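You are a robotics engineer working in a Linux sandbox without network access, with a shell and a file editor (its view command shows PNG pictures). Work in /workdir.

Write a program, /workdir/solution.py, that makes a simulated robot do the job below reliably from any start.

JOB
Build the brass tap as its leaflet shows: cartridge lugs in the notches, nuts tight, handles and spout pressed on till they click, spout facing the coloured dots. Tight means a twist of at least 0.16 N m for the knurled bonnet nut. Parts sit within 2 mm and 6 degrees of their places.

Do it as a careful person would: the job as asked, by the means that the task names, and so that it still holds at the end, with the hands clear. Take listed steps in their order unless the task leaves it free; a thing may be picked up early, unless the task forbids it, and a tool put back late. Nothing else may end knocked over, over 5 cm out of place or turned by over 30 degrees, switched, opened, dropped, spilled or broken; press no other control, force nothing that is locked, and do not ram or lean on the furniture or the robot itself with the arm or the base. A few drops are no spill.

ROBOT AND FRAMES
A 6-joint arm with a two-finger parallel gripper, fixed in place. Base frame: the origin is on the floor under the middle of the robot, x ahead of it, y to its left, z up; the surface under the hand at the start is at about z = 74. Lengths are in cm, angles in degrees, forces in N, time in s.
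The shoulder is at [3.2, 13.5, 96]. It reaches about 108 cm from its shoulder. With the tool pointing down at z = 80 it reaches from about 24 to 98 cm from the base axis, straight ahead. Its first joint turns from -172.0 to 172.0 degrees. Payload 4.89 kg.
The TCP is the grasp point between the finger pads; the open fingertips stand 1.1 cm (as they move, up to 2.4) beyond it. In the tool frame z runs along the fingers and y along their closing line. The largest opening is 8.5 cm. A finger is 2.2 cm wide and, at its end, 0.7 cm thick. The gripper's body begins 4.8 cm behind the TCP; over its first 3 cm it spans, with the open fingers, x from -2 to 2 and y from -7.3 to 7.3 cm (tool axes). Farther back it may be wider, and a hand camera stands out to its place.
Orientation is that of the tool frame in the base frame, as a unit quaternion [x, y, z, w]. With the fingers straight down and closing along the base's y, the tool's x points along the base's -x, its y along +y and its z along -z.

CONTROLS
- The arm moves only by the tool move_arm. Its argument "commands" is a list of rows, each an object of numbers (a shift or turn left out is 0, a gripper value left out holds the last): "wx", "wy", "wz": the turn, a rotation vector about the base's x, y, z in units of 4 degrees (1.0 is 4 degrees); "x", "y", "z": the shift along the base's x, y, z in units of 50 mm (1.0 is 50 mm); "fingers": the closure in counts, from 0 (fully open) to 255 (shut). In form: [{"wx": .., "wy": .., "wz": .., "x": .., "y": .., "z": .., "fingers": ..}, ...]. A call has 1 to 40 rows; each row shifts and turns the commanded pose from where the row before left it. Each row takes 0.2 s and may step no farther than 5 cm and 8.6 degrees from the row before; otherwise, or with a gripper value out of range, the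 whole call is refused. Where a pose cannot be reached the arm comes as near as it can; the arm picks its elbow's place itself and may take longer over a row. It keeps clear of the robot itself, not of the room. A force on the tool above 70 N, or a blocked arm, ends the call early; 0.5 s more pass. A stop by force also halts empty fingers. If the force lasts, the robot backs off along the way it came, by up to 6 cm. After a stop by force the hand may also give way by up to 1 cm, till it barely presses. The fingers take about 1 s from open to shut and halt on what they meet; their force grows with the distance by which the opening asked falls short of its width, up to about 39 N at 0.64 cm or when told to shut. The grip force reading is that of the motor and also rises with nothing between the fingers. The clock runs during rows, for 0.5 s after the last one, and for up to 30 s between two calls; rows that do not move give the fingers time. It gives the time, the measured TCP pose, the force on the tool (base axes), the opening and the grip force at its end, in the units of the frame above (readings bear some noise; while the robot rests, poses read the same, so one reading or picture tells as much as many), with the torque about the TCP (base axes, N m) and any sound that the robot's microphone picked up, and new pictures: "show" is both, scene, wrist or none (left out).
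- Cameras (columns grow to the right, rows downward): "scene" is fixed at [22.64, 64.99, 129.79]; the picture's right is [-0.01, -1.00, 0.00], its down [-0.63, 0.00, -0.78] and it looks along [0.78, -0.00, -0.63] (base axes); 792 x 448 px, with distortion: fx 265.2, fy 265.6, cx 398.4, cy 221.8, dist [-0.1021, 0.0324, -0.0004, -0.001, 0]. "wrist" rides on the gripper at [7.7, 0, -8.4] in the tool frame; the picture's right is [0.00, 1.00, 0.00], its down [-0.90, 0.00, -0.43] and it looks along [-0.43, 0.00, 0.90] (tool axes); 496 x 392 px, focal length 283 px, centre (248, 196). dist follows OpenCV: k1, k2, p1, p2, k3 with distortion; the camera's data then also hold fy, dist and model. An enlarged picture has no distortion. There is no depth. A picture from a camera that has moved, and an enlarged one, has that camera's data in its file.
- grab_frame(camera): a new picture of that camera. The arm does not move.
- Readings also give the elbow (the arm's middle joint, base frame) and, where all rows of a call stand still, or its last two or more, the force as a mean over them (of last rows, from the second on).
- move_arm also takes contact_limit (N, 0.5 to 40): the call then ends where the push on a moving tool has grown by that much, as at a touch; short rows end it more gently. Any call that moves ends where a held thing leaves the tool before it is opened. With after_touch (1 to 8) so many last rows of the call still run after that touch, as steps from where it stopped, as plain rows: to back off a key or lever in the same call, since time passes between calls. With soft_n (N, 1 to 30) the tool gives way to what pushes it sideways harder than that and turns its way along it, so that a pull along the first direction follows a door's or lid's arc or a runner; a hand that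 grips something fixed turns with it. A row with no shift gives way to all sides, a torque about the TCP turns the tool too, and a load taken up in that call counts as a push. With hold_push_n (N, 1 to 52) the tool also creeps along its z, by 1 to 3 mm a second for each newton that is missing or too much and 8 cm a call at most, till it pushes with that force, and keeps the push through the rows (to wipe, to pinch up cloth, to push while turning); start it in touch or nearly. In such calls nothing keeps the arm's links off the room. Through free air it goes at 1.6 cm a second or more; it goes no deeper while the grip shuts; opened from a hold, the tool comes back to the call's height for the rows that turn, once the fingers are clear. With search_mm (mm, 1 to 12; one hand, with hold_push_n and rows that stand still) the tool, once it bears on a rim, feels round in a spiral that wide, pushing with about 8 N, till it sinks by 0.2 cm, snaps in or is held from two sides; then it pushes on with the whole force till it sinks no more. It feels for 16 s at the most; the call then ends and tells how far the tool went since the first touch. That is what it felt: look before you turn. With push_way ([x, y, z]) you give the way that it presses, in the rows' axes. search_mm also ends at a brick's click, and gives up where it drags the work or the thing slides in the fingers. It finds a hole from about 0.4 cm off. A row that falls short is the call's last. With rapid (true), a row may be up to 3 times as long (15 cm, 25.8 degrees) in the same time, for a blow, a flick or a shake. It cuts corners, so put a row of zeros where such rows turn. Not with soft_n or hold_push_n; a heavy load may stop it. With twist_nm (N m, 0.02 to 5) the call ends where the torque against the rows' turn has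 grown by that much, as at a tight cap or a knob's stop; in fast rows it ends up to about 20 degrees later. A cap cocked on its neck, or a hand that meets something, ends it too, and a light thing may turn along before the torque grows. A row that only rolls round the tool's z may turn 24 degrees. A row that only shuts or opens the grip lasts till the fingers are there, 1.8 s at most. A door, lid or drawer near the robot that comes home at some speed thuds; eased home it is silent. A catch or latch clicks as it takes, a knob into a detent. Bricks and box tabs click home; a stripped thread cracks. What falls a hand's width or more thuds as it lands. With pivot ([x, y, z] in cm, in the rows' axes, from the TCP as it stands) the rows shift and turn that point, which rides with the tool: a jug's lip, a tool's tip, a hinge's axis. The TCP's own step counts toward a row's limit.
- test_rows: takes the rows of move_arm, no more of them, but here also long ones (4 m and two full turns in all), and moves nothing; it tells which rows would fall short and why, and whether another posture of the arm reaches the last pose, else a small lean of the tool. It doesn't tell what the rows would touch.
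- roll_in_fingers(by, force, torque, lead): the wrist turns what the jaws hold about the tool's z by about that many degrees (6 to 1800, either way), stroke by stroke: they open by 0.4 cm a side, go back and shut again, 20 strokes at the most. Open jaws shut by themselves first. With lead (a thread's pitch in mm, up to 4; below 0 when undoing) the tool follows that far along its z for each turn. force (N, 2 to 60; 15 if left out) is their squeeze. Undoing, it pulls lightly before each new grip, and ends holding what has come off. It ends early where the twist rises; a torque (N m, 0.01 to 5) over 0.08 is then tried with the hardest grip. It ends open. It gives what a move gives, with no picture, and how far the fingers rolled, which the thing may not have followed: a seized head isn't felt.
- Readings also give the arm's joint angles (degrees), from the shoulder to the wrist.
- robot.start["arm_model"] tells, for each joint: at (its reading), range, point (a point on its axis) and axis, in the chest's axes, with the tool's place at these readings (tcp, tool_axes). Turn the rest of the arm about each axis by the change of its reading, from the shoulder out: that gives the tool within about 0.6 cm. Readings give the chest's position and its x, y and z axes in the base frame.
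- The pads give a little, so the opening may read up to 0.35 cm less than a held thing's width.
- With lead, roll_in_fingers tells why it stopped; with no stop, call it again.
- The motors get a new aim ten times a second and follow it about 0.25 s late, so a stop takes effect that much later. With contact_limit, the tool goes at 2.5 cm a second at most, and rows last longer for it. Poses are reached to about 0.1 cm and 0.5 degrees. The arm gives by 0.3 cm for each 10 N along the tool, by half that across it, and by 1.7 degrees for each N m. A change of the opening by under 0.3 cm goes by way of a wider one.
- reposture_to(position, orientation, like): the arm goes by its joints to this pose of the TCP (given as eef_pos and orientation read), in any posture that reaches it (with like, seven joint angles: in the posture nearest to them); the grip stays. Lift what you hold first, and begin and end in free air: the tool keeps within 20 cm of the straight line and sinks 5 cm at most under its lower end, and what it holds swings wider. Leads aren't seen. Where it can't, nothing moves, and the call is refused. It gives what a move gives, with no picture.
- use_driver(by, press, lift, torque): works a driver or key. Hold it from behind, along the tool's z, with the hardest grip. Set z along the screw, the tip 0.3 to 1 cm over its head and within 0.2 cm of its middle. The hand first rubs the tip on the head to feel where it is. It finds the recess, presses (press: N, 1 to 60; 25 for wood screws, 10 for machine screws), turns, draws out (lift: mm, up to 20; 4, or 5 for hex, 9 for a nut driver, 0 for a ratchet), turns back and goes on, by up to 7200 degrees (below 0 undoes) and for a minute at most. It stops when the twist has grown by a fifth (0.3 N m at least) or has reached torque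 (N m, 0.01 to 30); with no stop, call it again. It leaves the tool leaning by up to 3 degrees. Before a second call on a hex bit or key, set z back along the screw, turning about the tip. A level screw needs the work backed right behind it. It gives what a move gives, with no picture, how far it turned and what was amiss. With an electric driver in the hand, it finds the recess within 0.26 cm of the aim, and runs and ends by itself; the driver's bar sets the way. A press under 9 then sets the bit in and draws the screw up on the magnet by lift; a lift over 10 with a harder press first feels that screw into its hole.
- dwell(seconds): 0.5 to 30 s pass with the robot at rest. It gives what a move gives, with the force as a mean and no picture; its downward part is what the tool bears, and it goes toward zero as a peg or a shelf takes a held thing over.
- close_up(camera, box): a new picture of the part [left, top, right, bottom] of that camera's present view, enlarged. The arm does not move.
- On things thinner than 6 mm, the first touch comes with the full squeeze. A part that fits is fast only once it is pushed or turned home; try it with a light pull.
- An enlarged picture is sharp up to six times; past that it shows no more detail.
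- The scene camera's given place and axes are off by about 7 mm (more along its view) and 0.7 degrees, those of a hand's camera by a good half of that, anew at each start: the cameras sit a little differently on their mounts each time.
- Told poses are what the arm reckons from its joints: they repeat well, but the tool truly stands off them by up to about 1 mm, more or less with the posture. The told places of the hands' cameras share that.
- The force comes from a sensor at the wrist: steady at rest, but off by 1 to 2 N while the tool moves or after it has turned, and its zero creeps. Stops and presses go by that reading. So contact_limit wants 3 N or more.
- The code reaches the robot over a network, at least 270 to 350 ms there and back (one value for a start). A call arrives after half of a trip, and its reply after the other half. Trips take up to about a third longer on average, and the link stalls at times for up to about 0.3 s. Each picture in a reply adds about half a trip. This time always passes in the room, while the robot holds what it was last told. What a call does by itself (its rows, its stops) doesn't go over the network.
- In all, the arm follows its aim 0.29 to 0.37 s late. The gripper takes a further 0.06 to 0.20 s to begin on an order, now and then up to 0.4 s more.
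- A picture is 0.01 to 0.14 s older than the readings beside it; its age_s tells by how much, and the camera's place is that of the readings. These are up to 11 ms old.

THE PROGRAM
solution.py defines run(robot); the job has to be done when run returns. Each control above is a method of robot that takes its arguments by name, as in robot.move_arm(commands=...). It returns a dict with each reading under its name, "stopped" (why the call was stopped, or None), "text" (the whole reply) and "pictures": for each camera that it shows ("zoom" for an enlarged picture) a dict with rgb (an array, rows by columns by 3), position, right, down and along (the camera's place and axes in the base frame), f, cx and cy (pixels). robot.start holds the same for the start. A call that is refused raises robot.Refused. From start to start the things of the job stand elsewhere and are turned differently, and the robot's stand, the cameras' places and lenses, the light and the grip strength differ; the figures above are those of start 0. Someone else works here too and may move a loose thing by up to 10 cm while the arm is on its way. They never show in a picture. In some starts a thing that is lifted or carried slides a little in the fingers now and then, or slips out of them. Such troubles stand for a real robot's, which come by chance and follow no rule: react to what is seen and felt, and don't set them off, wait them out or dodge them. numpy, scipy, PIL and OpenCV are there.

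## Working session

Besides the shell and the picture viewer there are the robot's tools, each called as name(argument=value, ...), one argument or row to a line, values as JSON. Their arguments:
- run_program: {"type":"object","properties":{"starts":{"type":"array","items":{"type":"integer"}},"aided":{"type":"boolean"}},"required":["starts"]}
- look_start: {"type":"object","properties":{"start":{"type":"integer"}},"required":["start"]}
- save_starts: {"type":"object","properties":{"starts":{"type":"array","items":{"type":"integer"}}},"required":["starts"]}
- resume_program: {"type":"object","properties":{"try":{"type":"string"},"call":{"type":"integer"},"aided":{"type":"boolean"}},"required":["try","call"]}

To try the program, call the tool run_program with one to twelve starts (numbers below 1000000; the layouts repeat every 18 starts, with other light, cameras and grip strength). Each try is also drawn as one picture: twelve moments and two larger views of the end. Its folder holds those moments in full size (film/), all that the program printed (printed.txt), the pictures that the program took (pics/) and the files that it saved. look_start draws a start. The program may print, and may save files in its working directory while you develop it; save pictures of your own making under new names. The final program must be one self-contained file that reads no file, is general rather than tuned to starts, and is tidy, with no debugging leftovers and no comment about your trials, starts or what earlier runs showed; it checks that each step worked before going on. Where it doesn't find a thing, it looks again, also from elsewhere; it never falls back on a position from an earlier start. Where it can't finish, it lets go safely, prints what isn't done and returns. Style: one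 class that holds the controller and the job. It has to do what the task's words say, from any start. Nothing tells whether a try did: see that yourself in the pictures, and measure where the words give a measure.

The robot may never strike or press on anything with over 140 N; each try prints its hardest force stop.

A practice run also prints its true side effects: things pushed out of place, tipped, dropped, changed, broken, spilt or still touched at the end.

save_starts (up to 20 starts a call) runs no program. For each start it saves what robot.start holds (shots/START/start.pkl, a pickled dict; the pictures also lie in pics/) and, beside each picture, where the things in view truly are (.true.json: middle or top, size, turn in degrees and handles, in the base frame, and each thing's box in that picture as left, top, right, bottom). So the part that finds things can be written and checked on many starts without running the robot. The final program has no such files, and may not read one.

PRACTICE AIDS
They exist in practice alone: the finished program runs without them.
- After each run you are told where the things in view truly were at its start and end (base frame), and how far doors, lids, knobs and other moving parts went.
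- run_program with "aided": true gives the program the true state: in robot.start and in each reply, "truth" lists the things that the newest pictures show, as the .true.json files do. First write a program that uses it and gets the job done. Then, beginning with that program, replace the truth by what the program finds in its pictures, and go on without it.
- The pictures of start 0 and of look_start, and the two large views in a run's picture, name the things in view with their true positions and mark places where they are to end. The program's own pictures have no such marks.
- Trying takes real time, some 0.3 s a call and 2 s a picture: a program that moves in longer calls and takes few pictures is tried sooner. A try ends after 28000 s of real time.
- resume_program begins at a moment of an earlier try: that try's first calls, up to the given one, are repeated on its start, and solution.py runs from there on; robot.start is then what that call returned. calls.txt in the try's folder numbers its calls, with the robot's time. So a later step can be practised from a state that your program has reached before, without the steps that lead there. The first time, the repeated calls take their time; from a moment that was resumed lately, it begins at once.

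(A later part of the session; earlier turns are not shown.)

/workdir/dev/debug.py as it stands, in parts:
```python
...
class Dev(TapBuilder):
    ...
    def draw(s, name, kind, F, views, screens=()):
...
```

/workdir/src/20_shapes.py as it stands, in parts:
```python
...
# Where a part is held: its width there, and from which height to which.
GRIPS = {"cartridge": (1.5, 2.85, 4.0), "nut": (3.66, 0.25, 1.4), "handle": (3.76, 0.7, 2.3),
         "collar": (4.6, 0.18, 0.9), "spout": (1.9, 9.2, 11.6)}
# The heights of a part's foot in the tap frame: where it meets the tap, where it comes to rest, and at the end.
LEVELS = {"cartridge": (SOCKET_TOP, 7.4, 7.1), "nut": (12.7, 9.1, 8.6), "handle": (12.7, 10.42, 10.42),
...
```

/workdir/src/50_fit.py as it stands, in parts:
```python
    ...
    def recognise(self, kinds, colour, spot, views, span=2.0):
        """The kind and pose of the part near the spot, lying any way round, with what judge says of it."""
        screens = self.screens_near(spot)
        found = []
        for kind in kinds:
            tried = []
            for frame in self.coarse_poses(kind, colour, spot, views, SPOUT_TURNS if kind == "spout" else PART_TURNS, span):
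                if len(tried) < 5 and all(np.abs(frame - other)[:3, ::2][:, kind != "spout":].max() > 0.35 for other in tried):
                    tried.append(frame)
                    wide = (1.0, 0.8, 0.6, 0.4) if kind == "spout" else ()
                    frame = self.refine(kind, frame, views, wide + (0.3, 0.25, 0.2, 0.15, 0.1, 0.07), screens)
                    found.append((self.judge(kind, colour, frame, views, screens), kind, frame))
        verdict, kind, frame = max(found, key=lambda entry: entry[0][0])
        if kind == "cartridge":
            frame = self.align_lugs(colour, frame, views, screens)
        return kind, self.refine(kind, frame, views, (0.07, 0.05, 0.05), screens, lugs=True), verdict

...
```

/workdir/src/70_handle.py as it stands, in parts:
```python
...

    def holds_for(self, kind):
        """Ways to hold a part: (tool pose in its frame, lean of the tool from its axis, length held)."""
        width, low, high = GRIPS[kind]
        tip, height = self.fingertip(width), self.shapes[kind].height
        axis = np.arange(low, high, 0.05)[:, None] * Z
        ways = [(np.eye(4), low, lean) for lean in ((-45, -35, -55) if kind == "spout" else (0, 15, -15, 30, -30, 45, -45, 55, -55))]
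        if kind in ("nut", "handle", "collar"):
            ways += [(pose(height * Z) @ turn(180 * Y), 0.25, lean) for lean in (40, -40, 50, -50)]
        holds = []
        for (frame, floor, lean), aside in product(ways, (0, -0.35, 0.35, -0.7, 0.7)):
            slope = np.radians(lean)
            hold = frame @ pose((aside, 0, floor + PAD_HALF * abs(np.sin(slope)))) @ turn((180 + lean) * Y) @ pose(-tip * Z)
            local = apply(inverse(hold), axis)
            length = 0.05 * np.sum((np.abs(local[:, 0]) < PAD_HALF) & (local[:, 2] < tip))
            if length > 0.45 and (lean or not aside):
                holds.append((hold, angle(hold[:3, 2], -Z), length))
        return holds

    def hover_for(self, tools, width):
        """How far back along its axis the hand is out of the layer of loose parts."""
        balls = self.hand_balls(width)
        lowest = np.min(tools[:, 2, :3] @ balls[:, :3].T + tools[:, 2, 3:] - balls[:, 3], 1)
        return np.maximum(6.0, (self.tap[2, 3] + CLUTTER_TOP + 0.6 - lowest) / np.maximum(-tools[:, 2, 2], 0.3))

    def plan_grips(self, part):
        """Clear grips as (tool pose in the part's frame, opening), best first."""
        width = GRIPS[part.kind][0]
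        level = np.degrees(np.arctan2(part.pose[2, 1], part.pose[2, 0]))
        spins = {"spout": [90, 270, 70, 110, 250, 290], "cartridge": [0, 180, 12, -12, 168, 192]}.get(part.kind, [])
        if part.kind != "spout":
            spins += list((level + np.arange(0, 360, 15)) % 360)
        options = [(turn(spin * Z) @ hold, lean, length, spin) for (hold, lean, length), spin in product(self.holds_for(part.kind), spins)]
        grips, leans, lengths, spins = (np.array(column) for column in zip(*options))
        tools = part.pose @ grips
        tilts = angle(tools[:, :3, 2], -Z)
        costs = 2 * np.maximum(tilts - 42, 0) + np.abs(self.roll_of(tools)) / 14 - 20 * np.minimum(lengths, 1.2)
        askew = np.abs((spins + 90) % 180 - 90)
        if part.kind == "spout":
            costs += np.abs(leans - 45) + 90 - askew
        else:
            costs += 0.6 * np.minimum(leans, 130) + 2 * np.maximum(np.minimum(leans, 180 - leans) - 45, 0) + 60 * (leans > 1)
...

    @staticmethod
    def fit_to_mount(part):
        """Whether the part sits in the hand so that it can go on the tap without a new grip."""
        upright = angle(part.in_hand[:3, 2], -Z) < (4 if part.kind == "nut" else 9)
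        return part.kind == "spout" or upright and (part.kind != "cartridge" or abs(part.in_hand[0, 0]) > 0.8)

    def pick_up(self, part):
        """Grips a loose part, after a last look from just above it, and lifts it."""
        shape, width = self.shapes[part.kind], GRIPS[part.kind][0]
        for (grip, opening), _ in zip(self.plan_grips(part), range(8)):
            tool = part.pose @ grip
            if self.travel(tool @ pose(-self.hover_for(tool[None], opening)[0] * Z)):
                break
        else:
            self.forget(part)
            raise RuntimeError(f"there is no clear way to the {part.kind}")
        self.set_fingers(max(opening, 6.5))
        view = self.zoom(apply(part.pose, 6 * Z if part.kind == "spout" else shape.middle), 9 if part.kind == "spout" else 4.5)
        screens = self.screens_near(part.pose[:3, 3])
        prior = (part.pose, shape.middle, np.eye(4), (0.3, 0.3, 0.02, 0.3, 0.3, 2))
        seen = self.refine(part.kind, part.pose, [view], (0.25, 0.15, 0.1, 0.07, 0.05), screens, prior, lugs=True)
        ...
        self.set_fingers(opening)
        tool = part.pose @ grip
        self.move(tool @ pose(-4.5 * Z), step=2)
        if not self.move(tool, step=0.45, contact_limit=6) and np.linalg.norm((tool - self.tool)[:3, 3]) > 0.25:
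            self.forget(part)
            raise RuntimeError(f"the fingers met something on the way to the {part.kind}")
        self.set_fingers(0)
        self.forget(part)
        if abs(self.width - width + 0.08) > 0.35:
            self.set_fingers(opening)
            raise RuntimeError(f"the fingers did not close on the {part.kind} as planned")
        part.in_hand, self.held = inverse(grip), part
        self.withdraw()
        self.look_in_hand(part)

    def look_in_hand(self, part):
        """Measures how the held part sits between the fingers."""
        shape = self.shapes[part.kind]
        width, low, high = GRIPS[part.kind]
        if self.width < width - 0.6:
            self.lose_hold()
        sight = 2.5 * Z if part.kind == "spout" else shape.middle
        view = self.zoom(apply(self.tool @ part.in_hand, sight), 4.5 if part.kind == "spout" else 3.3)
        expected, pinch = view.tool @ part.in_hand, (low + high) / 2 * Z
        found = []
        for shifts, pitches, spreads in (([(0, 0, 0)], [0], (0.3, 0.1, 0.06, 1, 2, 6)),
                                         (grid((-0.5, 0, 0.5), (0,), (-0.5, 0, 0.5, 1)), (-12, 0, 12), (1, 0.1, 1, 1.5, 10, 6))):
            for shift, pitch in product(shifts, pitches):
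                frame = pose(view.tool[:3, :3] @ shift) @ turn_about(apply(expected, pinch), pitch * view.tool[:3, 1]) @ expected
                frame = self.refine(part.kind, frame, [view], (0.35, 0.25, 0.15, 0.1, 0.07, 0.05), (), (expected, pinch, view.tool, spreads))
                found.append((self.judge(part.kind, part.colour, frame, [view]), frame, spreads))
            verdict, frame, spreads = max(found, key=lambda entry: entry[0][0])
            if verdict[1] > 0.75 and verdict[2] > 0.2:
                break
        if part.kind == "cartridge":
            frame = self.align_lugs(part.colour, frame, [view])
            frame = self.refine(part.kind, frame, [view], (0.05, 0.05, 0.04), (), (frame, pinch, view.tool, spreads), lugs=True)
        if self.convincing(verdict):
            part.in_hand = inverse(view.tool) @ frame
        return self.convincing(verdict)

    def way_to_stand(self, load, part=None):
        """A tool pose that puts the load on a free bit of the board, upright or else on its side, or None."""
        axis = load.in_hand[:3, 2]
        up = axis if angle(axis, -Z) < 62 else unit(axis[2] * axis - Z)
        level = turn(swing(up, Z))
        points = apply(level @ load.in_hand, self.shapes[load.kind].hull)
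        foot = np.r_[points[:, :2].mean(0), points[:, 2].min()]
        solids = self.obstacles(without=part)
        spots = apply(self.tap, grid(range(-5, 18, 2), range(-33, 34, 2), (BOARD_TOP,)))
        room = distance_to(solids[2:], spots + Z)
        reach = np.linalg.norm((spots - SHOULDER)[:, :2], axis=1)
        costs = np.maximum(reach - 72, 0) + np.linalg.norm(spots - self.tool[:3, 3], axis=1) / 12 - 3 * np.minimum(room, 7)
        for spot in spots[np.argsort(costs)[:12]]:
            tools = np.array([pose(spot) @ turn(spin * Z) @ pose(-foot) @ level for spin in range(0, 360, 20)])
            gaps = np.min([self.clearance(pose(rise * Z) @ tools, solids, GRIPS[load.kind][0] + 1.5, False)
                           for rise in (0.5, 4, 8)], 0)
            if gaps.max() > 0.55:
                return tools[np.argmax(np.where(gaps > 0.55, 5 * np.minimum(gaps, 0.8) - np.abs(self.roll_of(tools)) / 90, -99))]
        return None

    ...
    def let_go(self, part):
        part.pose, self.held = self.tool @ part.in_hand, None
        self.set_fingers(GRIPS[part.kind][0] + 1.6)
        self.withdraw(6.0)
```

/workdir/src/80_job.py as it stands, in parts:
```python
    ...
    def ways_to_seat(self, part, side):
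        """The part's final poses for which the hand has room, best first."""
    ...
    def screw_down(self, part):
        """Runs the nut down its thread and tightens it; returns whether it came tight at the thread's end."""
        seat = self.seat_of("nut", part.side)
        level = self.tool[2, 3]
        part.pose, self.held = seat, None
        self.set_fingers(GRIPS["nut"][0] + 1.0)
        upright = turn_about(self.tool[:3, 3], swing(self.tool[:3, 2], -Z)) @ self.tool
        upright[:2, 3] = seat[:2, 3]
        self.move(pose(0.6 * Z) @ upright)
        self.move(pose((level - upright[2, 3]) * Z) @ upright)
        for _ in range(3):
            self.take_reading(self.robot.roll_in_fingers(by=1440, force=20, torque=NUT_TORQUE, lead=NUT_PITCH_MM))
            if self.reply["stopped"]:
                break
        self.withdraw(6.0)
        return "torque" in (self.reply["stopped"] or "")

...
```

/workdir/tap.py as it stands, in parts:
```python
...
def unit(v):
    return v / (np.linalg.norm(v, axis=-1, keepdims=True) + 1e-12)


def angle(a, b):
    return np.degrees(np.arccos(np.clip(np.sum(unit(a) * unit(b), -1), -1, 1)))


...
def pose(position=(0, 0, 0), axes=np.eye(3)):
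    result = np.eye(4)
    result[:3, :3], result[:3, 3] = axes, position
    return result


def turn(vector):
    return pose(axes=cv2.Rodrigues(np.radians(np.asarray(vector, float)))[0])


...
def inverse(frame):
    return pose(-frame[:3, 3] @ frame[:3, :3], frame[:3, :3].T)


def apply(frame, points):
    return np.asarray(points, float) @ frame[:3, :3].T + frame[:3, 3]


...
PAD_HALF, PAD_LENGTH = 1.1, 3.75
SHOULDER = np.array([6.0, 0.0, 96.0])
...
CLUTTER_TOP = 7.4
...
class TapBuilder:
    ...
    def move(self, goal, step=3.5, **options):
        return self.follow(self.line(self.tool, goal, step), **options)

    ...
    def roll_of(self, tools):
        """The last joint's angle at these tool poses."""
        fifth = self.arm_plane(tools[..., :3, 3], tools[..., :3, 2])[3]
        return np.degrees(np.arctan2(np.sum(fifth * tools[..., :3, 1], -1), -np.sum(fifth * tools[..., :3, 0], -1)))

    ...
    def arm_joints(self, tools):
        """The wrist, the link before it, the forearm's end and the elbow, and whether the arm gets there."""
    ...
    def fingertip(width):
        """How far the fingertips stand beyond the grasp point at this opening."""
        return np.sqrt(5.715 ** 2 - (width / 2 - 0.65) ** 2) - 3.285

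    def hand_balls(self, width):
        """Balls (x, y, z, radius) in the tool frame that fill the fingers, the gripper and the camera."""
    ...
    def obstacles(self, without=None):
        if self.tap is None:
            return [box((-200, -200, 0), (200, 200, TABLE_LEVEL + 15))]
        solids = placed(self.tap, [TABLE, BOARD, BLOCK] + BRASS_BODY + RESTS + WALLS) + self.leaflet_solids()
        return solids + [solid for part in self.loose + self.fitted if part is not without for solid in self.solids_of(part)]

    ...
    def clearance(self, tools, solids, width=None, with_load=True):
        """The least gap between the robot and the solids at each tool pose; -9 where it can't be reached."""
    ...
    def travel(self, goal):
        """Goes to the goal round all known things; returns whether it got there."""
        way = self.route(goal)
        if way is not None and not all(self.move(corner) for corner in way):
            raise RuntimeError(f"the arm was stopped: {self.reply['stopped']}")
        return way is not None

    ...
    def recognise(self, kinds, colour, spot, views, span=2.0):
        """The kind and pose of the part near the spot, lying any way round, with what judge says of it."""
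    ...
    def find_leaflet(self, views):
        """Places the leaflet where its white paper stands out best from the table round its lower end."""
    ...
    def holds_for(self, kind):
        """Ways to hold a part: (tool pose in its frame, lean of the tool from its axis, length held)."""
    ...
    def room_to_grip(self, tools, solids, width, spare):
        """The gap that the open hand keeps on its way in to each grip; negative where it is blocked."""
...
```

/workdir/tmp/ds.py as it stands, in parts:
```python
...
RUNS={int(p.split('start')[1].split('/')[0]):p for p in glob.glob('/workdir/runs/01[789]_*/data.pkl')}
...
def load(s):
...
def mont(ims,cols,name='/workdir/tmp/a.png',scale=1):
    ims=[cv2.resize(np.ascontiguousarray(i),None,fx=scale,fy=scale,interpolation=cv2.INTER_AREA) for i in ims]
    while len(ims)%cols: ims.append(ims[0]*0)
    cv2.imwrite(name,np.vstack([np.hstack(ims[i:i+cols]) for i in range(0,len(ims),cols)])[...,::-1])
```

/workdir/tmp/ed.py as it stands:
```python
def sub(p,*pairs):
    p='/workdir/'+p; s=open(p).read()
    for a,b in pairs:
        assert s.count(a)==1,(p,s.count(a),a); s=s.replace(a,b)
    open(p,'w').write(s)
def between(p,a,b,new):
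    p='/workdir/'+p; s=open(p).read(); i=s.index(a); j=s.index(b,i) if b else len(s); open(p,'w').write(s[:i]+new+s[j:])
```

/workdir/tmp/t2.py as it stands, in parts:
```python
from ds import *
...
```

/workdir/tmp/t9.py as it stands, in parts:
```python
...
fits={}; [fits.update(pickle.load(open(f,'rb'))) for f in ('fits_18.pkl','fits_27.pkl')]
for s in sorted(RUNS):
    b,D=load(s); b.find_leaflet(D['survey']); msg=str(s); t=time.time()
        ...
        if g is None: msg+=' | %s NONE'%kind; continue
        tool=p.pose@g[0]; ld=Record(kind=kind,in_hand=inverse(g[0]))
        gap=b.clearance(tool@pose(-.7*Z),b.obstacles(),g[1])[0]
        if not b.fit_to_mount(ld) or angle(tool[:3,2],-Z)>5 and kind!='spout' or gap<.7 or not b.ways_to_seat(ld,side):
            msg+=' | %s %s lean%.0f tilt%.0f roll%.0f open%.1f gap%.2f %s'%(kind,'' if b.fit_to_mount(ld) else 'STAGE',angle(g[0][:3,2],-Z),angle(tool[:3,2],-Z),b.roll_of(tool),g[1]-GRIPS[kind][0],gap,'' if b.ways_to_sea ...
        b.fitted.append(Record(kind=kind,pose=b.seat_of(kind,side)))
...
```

```bash
cd /workdir && export OMP_NUM_THREADS=1 OPENBLAS_NUM_THREADS=1 && PYTHONPATH=tmp python3 - <<'E'
from ed import *
sub('src/20_shapes.py',('"cartridge": (1.5, 2.85, 4.0)','"cartridge": (1.5, 2.82, 4.08)'))
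sub('src/70_handle.py',('product(ways, (0, -0.35, 0.35, -0.7, 0.7))','product(ways, (0, -0.15, 0.15, -0.4, 0.4, -0.7, 0.7))'),
('''                return tools[np.argmax(np.where(gaps > 0.55, 5 * np.minimum(gaps, 0.8) - np.abs(self.roll_of(tools)) / 90, -99))]
''','''                outward = np.abs(tools[:, :3, :3] @ axis @ unit((spot - SHOULDER) * (1, 1, 0)))
                merits = 5 * np.minimum(gaps, 0.8) - np.abs(self.roll_of(tools)) / 90 - 3 * outward
                return tools[np.argmax(np.where(gaps > 0.55, merits, -99))]
'''))
E
./build.sh dev/debug.py; cd tmp; sed -i 's/for s in sorted(RUNS):/for s in (22,31,26):/' t9.py; python3 t9.py; cat > t10.py <<'E'
from ds import *
from t2 import draw
b,D=load(30); p=D['parts'][5]; ims=[]
for vs in (p['views'][:2],p['views']):
    k,F,v=b.recognise(['handle'],'blue',p['guess'],vs); print(angle(F[:3,2],Z),v); ims+=[draw(b,k,F,w) for w in p['views']]
mont(ims,3)
E
python3 t10.py
```

```text
22 | cartridge NONE | nut  lean0 tilt21 roll-1 open2.0 gap1.04  | handle STAGE lean45 tilt46 roll39 open2.0 gap1.02  3s
31 | cartridge NONE 3s
26 | handle STAGE lean130 tilt41 roll-75 open2.0 gap1.27 noseat 4s
14.761351624335346 (np.float64(55.230243798311555), np.float64(0.8009428487391461), np.float64(0.864970796213859))
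23.397147944735835 (np.float64(91.98278544487201), np.float64(0.8546740313491136), np.float64(0.8702906228866506))
```

View /workdir/tmp/a.png

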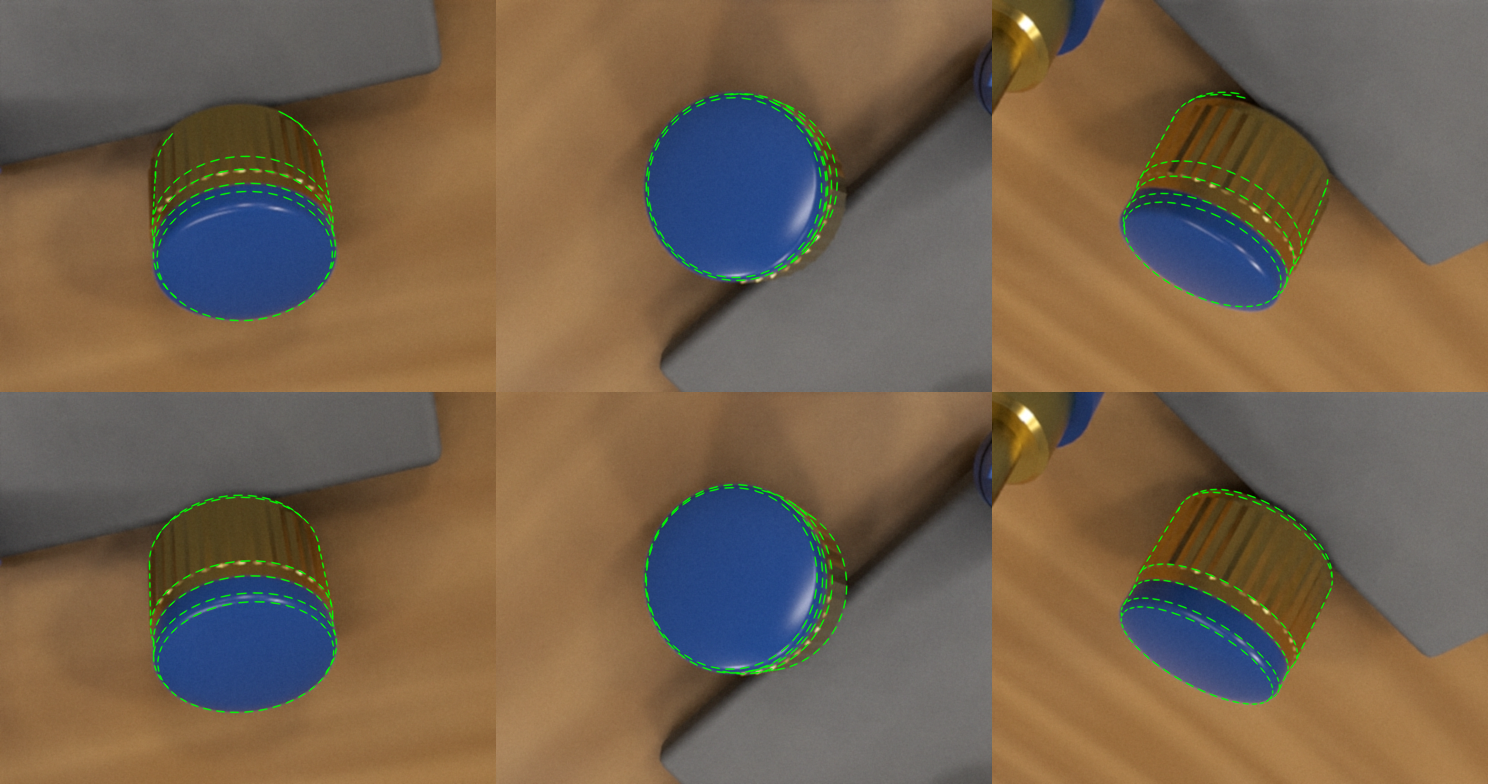

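```bash
cd /workdir/tmp && export OMP_NUM_THREADS=1 OPENBLAS_NUM_THREADS=1 && cat > t11.py <<'E'
from ds import *
fits={}; [fits.update(pickle.load(open(f,'rb'))) for f in ('fits_18.pkl','fits_27.pkl')]
for s,i in ((31,2),(22,7)):
    b,D=load(s); b.find_leaflet(D['survey']); k,F,v=fits[s,i]; print((inverse(b.tap)@F).round(2))
    level = np.degrees(np.arctan2(F[2, 1], F[2, 0]))
    for hold,lean,L in b.holds_for(k):
      for sp in (0,180):
        tool=F@turn((level+sp)*Z)@hold
        if angle(tool[:3,2],-Z)<63:
            balls=b.hand_balls(1.5); z=apply(tool,balls[:,:3])[:,2]-balls[:,3]-b.tap[2,3]
            print(round(lean),sp,round(L,2),'tilt %.0f roll %.0f'%(angle(tool[:3,2],-Z),b.roll_of(tool)),b.clearance(tool,b.obstacles(),1.5).round(2),balls[z.argmin()].round(1),z.min().round(2),b.room_to_grip(tool[None],b.obstacles(),1.5,2).round(2))
E
python3 t11.py
```

```text
[[ 3.000e-02 -1.000e-02 -1.000e+00 -9.090e+00]
 [ 9.800e-01 -1.900e-01  4.000e-02  1.236e+01]
 [-1.900e-01 -9.800e-01  0.000e+00  9.300e-01]
 [ 0.000e+00  0.000e+00  0.000e+00  1.000e+00]]
30 0 0.7 tilt 60 roll 18 [-2.53] [ 8.3  0.  -9.6  2.3] -2.53 [-2.56]
30 0 0.8 tilt 60 roll 18 [-2.68] [ 8.3  0.  -9.6  2.3] -2.68 [-2.71]
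30 0 0.65 tilt 60 roll 18 [-2.38] [ 8.3  0.  -9.6  2.3] -2.38 [-2.41]
30 0 0.95 tilt 60 roll 18 [-2.93] [ 8.3  0.  -9.6  2.3] -2.93 [-2.96]
30 0 0.5 tilt 60 roll 18 [-2.13] [ 8.3  0.  -9.6  2.3] -2.13 [-2.16]
30 0 1.15 tilt 60 roll 18 [-3.23] [ 8.3  0.  -9.6  2.3] -3.23 [-3.26]
30 180 0.7 tilt 60 roll -162 [-0.02] [-1.1  0.8  2.4  0. ] -0.02 [-0.05]
30 180 0.65 tilt 60 roll -162 [0.13] [-1.1  0.8  2.4  0. ] 0.13 [-1.]
30 180 0.8 tilt 60 roll -162 [-0.17] [-1.1  0.8  2.4  0. ] -0.17 [-0.2]
30 180 0.5 tilt 60 roll -162 [0.38] [-1.1  0.8  2.4  0. ] 0.38 [-1.]
30 180 0.95 tilt 60 roll -162 [-0.42] [-1.1  0.8  2.4  0. ] -0.42 [-0.45]
30 180 1.15 tilt 60 roll -162 [-0.72] [-1.1  0.8  2.4  0. ] -0.72 [-0.75]
45 0 0.5 tilt 45 roll 21 [0.16] [1.1 0.8 2.4 0. ] 0.16 [-1.]
45 0 0.65 tilt 45 roll 21 [0.01] [1.1 0.8 2.4 0. ] 0.01 [-0.02]
45 0 0.9 tilt 45 roll 21 [-0.24] [1.1 0.8 2.4 0. ] -0.24 [-0.27]
45 0 1.2 tilt 45 roll 21 [-0.54] [1.1 0.8 2.4 0. ] -0.54 [-0.57]
45 180 0.5 tilt 45 roll -159 [0.16] [-1.1  0.8  2.4  0. ] 0.16 [-1.]
45 180 0.65 tilt 45 roll -159 [0.01] [-1.1  0.8  2.4  0. ] 0.01 [-0.02]
45 180 0.9 tilt 45 roll -159 [-0.24] [-1.1  0.8  2.4  0. ] -0.24 [-0.27]
45 180 1.2 tilt 45 roll -159 [-0.54] [-1.1  0.8  2.4  0. ] -0.54 [-0.57]
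55 0 0.6 tilt 35 roll 21 [0.15] [1.1 0.8 2.4 0. ] 0.15 [-1.]
55 0 0.95 tilt 35 roll 21 [-0.1] [1.1 0.8 2.4 0. ] -0.1 [-0.13]
55 0 1.25 tilt 35 roll 21 [-0.4] [1.1 0.8 2.4 0. ] -0.4 [-0.43]
55 180 0.6 tilt 35 roll -159 [0.15] [-1.1  0.8  2.4  0. ] 0.15 [-1.]
55 180 0.95 tilt 35 roll -159 [-0.1] [-1.1  0.8  2.4  0. ] -0.1 [-0.13]
55 180 1.25 tilt 35 roll -159 [-0.4] [-1.1  0.8  2.4  0. ] -0.4 [-0.43]
[[ 8.300e-01 -5.500e-01 -5.000e-02  2.030e+01]
 [ 4.000e-02 -2.000e-02  1.000e+00  3.878e+01]
 [-5.500e-01 -8.300e-01  1.000e-02  9.300e-01]
 [ 0.000e+00  0.000e+00  0.000e+00  1.000e+00]]
30 0 0.7 tilt 60 roll 147 [-9.] [ 8.3  0.  -9.6  2.3] -2.4 [-9.03]
30 0 0.8 tilt 60 roll 147 [-9.] [ 8.3  0.  -9.6  2.3] -2.55 [-9.03]
30 0 0.65 tilt 60 roll 147 [-9.] [ 8.3  0.  -9.6  2.3] -2.25 [-9.03]
30 0 0.95 tilt 60 roll 147 [-9.] [ 8.3  0.  -9.6  2.3] -2.8 [-9.03]
30 0 0.5 tilt 60 roll 147 [-9.] [ 8.3  0.  -9.6  2.3] -2.0 [-9.03]
30 0 1.15 tilt 60 roll 147 [-9.] [ 8.3  0.  -9.6  2.3] -3.1 [-9.03]
30 180 0.7 tilt 60 roll -33 [-9.] [-1.1  0.8  2.4  0. ] 0.01 [-9.03]
30 180 0.65 tilt 60 roll -33 [-9.] [-1.1  0.8  2.4  0. ] 0.16 [-9.03]
30 180 0.8 tilt 60 roll -33 [-9.] [-1.1  0.8  2.4  0. ] -0.14 [-9.03]
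30 180 0.5 tilt 60 roll -33 [-9.] [-1.1  0.8  2.4  0. ] 0.41 [-9.03]
30 180 0.95 tilt 60 roll -33 [-9.] [-1.1  0.8  2.4  0. ] -0.39 [-9.03]
30 180 1.15 tilt 60 roll -33 [-9.] [-1.1  0.8  2.4  0. ] -0.69 [-9.03]
45 0 0.5 tilt 45 roll 135 [-9.] [1.1 0.8 2.4 0. ] 0.19 [-9.03]
45 0 0.65 tilt 45 roll 135 [-9.] [1.1 0.8 2.4 0. ] 0.04 [-9.03]
45 0 0.9 tilt 45 roll 135 [-9.] [1.1 0.8 2.4 0. ] -0.21 [-9.03]
45 0 1.2 tilt 45 roll 135 [-9.] [1.1 0.8 2.4 0. ] -0.51 [-9.03]
45 180 0.5 tilt 45 roll -45 [-9.] [-1.1  0.8  2.4  0. ] 0.19 [-9.03]
45 180 0.65 tilt 45 roll -45 [-9.] [-1.1  0.8  2.4  0. ] 0.04 [-9.03]
45 180 0.9 tilt 45 roll -45 [-9.] [-1.1  0.8  2.4  0. ] -0.21 [-9.03]
45 180 1.2 tilt 45 roll -45 [-9.] [-1.1  0.8  2.4  0. ] -0.51 [-9.03]
55 0 0.6 tilt 35 roll 130 [-9.] [1.1 0.8 2.4 0. ] 0.19 [-9.03]
55 0 0.95 tilt 35 roll 130 [-9.] [1.1 0.8 2.4 0. ] -0.06 [-9.03]
55 0 1.25 tilt 35 roll 130 [-9.] [1.1 0.8 2.4 0. ] -0.36 [-9.03]
55 180 0.6 tilt 35 roll -50 [-9.] [-1.1  0.8  2.4  0. ] 0.19 [-9.03]
55 180 0.95 tilt 35 roll -50 [-9.] [-1.1  0.8  2.4  0. ] -0.06 [-9.03]
55 180 1.25 tilt 35 roll -50 [-9.] [-1.1  0.8  2.4  0. ] -0.36 [-9.03]
```

```bash
cd /workdir && export OMP_NUM_THREADS=1 OPENBLAS_NUM_THREADS=1 && PYTHONPATH=tmp python3 - <<'E'
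from ed import *
sub('src/20_shapes.py',('''# The heights of a part's foot''','''GRIPS_FROM_FOOT = {"cartridge": (2.02, 0.15, 2.1), "nut": (3.66, 0.1, 1.35), "handle": (3.76, 0.2, 2.5),
                   "collar": (4.6, 0.0, 1.85)}
# The heights of a part's foot'''))
sub('src/50_fit.py',('len(tried) < 5 and','len(tried) < 7 and'),('.max() > 0.35 for','.max() > 0.2 for'))
between('src/70_handle.py','    def holds_for','    @staticmethod\n    def fit_to_mount','''    def holds_for(self, kind):
        """Ways to hold a part, from its top or its foot, with the tool leaning from its axis by various angles."""
        ways = [(GRIPS[kind], False, lean) for lean in ((-45, -35, -55) if kind == "spout" else (0, 15, -15, 30, -30, 45, -45, 55, -55))]
        if kind in GRIPS_FROM_FOOT:
            ways += [(GRIPS_FROM_FOOT[kind], True, lean) for lean in (40, -40, 50, -50)]
        holds = []
        for ((width, low, high), from_foot, lean), aside in product(ways, (0, -0.15, 0.15, -0.4, 0.4, -0.7, 0.7)):
            tip = self.fingertip(width)
            tool = ((pose(high * Z) @ turn(180 * Y) if from_foot else pose(low * Z))
                    @ pose((aside, 0, PAD_HALF * abs(np.sin(np.radians(lean))))) @ turn((180 + lean) * Y) @ pose(-tip * Z))
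            axis = apply(inverse(tool), np.arange(low, high, 0.05)[:, None] * Z)
            pinched = axis[(np.abs(axis[:, 0]) < PAD_HALF) & (axis[:, 2] < tip)]
            if len(pinched) > 9 and (lean or not aside):
                holds.append(Record(tool=tool, width=width, lean=abs(lean), from_foot=from_foot, length=0.05 * len(pinched),
                                    pinch=apply(tool, pinched.mean(0))))
        return holds

    def grips_for(self, part):
        """All grips on a part where it lies, each with a cost for awkwardness and for extra handling."""
        spins = {"spout": [90, 270, 70, 110, 250, 290], "cartridge": [0, 180, 12, -12, 168, 192]}.get(part.kind, [])
        if part.kind != "spout":
            spins += list(np.degrees(np.arctan2(part.pose[2, 1], part.pose[2, 0])) + np.arange(0, 360, 15))
        grips = []
        for hold, spin in product(self.holds_for(part.kind), spins):
            askew = abs((spin + 90) % 180 - 90)
            if part.kind == "spout":
                cost = abs(hold.lean - 45) + 90 - askew
            elif hold.lean:
                cost = 70 + 60 * hold.from_foot + 0.6 * hold.lean + 2 * max(hold.lean - 45, 0)
            else:
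                cost = 0 if part.kind != "cartridge" else askew / 2 if askew < 25 else 70
            grips.append(Record(kind=part.kind, in_hand=inverse(turn(spin * Z) @ hold.tool), width=hold.width,
                                pinch=hold.pinch, cost=cost - 20 * min(hold.length, 1.2)))
        return grips

    def plan_grips(self, part):
        """The grips that the hand can get to, best first, with their opening and the way back to hover."""
        grips = self.grips_for(part)
        tools = part.pose @ np.linalg.inv([grip.in_hand for grip in grips])
        tilts = angle(tools[:, :3, 2], -Z)
        costs = [grip.cost for grip in grips] + 2 * np.maximum(tilts - 42, 0) + np.abs(self.roll_of(tools)) / 14
        usable = self.arm_joints(tools)[4] & (tilts < 63)
        solids = self.obstacles(without=part)
        for width in dict.fromkeys(grip.width for grip in grips):
            order = [i for i in np.argsort(costs) if usable[i] and grips[i].width == width]
            for first in range(0, len(order), 100):
                batch, plans = order[first:first + 100], []
                for (spare, surcharge), upward in product(((2.0, 0), (0.8, 8)), (False, True)):
                    gaps, backs = self.room_to_grip(tools[batch], solids, width, width + spare, upward)
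                    plans += [(costs[i] + surcharge + upward - 25 * min(gap, 0.8), grips[i], width + spare, back)
                              for i, gap, back in zip(batch, gaps, backs) if gap > 0]
                for _, grip, opening, back in sorted(plans, key=lambda plan: plan[0]):
                    if self.can_go_on(grip, part):
                        yield grip, opening, back

    def room_to_grip(self, tools, solids, width, opening, upward):
        """The gap that the open hand keeps on its way in to each grip (negative if blocked), and that way."""
        closing = tools[:, :3, 1]
        backs = unit(Z - closing * closing[:, 2:]) if upward else -tools[:, :3, 2]
        balls = self.hand_balls(opening)
        lowest = np.min(tools[:, 2, :3] @ balls[:, :3].T + tools[:, 2, 3:] - balls[:, 3], 1)
        backs = backs * np.maximum(6.0, (self.tap[2, 3] + CLUTTER_TOP + 0.6 - lowest) / backs[:, 2])[:, None]
        gaps = self.clearance(tools, solids, width) - 0.03
        for share, needed in ((0, 0.03), (0.1, 0.1), (0.25, 0.2), (0.5, 0.3), (0.75, 0.3), (1, 0.5)):
            alive = np.flatnonzero(gaps > 0)
            backed = tools[alive]
            backed[:, :3, 3] += backs[alive] * share
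            gap = self.clearance(backed, solids, opening)
            gaps[alive] = np.where(gap < needed, -1, gap if share <= 0.1 else np.minimum(gaps[alive], gap))
        return gaps, backs

    def can_go_on(self, grip, part):
        """Whether a part in this grip can be mounted, or else put down for a better one."""
        if part.kind == "spout":
            return bool(self.ways_to_seat(grip, None))
        return self.fit_to_mount(grip) or self.way_to_stand(grip, part) is not None

''')
sub('src/70_handle.py',('''        shape, width = self.shapes[part.kind], GRIPS[part.kind][0]
        for (grip, opening), _ in zip(self.plan_grips(part), range(8)):
            tool = part.pose @ grip
            if self.travel(tool @ pose(-self.hover_for(tool[None], opening)[0] * Z)):
''','''        shape = self.shapes[part.kind]
        for (grip, opening, back), _ in zip(self.plan_grips(part), range(12)):
            if self.travel(pose(back) @ part.pose @ inverse(grip.in_hand)):
'''),('''        tool = part.pose @ grip
        self.move(tool @ pose(-4.5 * Z), step=2)
''','''        tool = part.pose @ inverse(grip.in_hand)
        self.move(pose(4.5 * unit(back)) @ tool, step=2)
'''),('abs(self.width - width + 0.08)','abs(self.width - grip.width + 0.08)'),
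('part.in_hand, self.held = inverse(grip), part','part.in_hand, part.width, part.pinch, self.held = grip.in_hand, grip.width, grip.pinch, part'),
('''        width, low, high = GRIPS[part.kind]
        if self.width < width - 0.6:''','''        if self.width < part.width - 0.6:'''),
('view.tool @ part.in_hand, (low + high) / 2 * Z','view.tool @ part.in_hand, part.pinch'),
('GRIPS[load.kind][0] + 1.5','load.width + 1.5'),('GRIPS[part.kind][0] + 1.6','part.width + 1.6'))
sub('src/80_job.py',('GRIPS[part.kind][0] + 1.6','part.width + 1.6'),('GRIPS["nut"][0] + 1.0','part.width + 1.0'))
sub('tmp/t9.py',('tool=p.pose@g[0]; ld=Record(kind=kind,in_hand=inverse(g[0]))','ld=g[0]; tool=p.pose@inverse(ld.in_hand)'),('angle(g[0][:3,2],-Z)','angle(ld.in_hand[:3,2],-Z)'),('in (22,31,26)','in sorted(RUNS)'),('g[1]-GRIPS[kind][0]','g[1]-ld.width'))
E
./build.sh dev/debug.py; cd tmp; python3 t9.py | grep '|'
```

```text
18 | collar  lean0 tilt21 roll-21 open2.0 gap0.90  6s
20 | cartridge STAGE lean15 tilt15 roll1 open2.0 gap2.58  | nut STAGE lean15 tilt15 roll-3 open2.0 gap1.21  | collar STAGE lean15 tilt1 roll-22 open2.0 gap1.20  5s
22 | cartridge STAGE lean130 tilt40 roll-70 open2.0 gap0.67 noseat | nut  lean0 tilt21 roll-1 open2.0 gap1.04  | handle STAGE lean45 tilt46 roll39 open2.0 gap1.02  5s
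25 | nut  lean0 tilt33 roll17 open2.0 gap0.84  6s
26 | handle STAGE lean130 tilt41 roll-75 open2.0 gap1.11 noseat 6s
28 | cartridge STAGE lean30 tilt30 roll6 open2.0 gap2.32  | nut  lean0 tilt21 roll7 open2.0 gap1.08  5s
29 | nut  lean0 tilt0 roll14 open2.0 gap0.67  | handle STAGE lean30 tilt30 roll5 open2.0 gap1.53  6s
30 | handle STAGE lean15 tilt4 roll2 open2.0 gap1.14  7s
31 | cartridge STAGE lean45 tilt45 roll21 open2.0 gap0.73  5s
32 | handle  lean0 tilt25 roll-5 open2.0 gap1.05  6s
33 | nut  lean0 tilt21 roll-2 open2.0 gap0.85  | nut  lean0 tilt23 roll-5 open2.0 gap1.11  6s
35 | nut STAGE lean15 tilt13 roll-17 open2.0 gap1.50  6s
```

```bash
cd /workdir && wc -l src/*.py dev/*.py && cat build.sh
```

```text
  127 src/10_head.py
  105 src/20_shapes.py
  200 src/30_arm.py
  183 src/40_camera.py
  205 src/50_fit.py
  129 src/60_find.py
  179 src/70_handle.py
  156 src/80_job.py
    4 src/90_run.py
   35 dev/collect.py
   63 dev/debug.py
 1386 total
#!/bin/bash
cd /workdir; cat src/*.py > tap.py; cat tap.py "$@" > solution.py; python3 -c "import ast;ast.parse(open('solution.py').read())"
```

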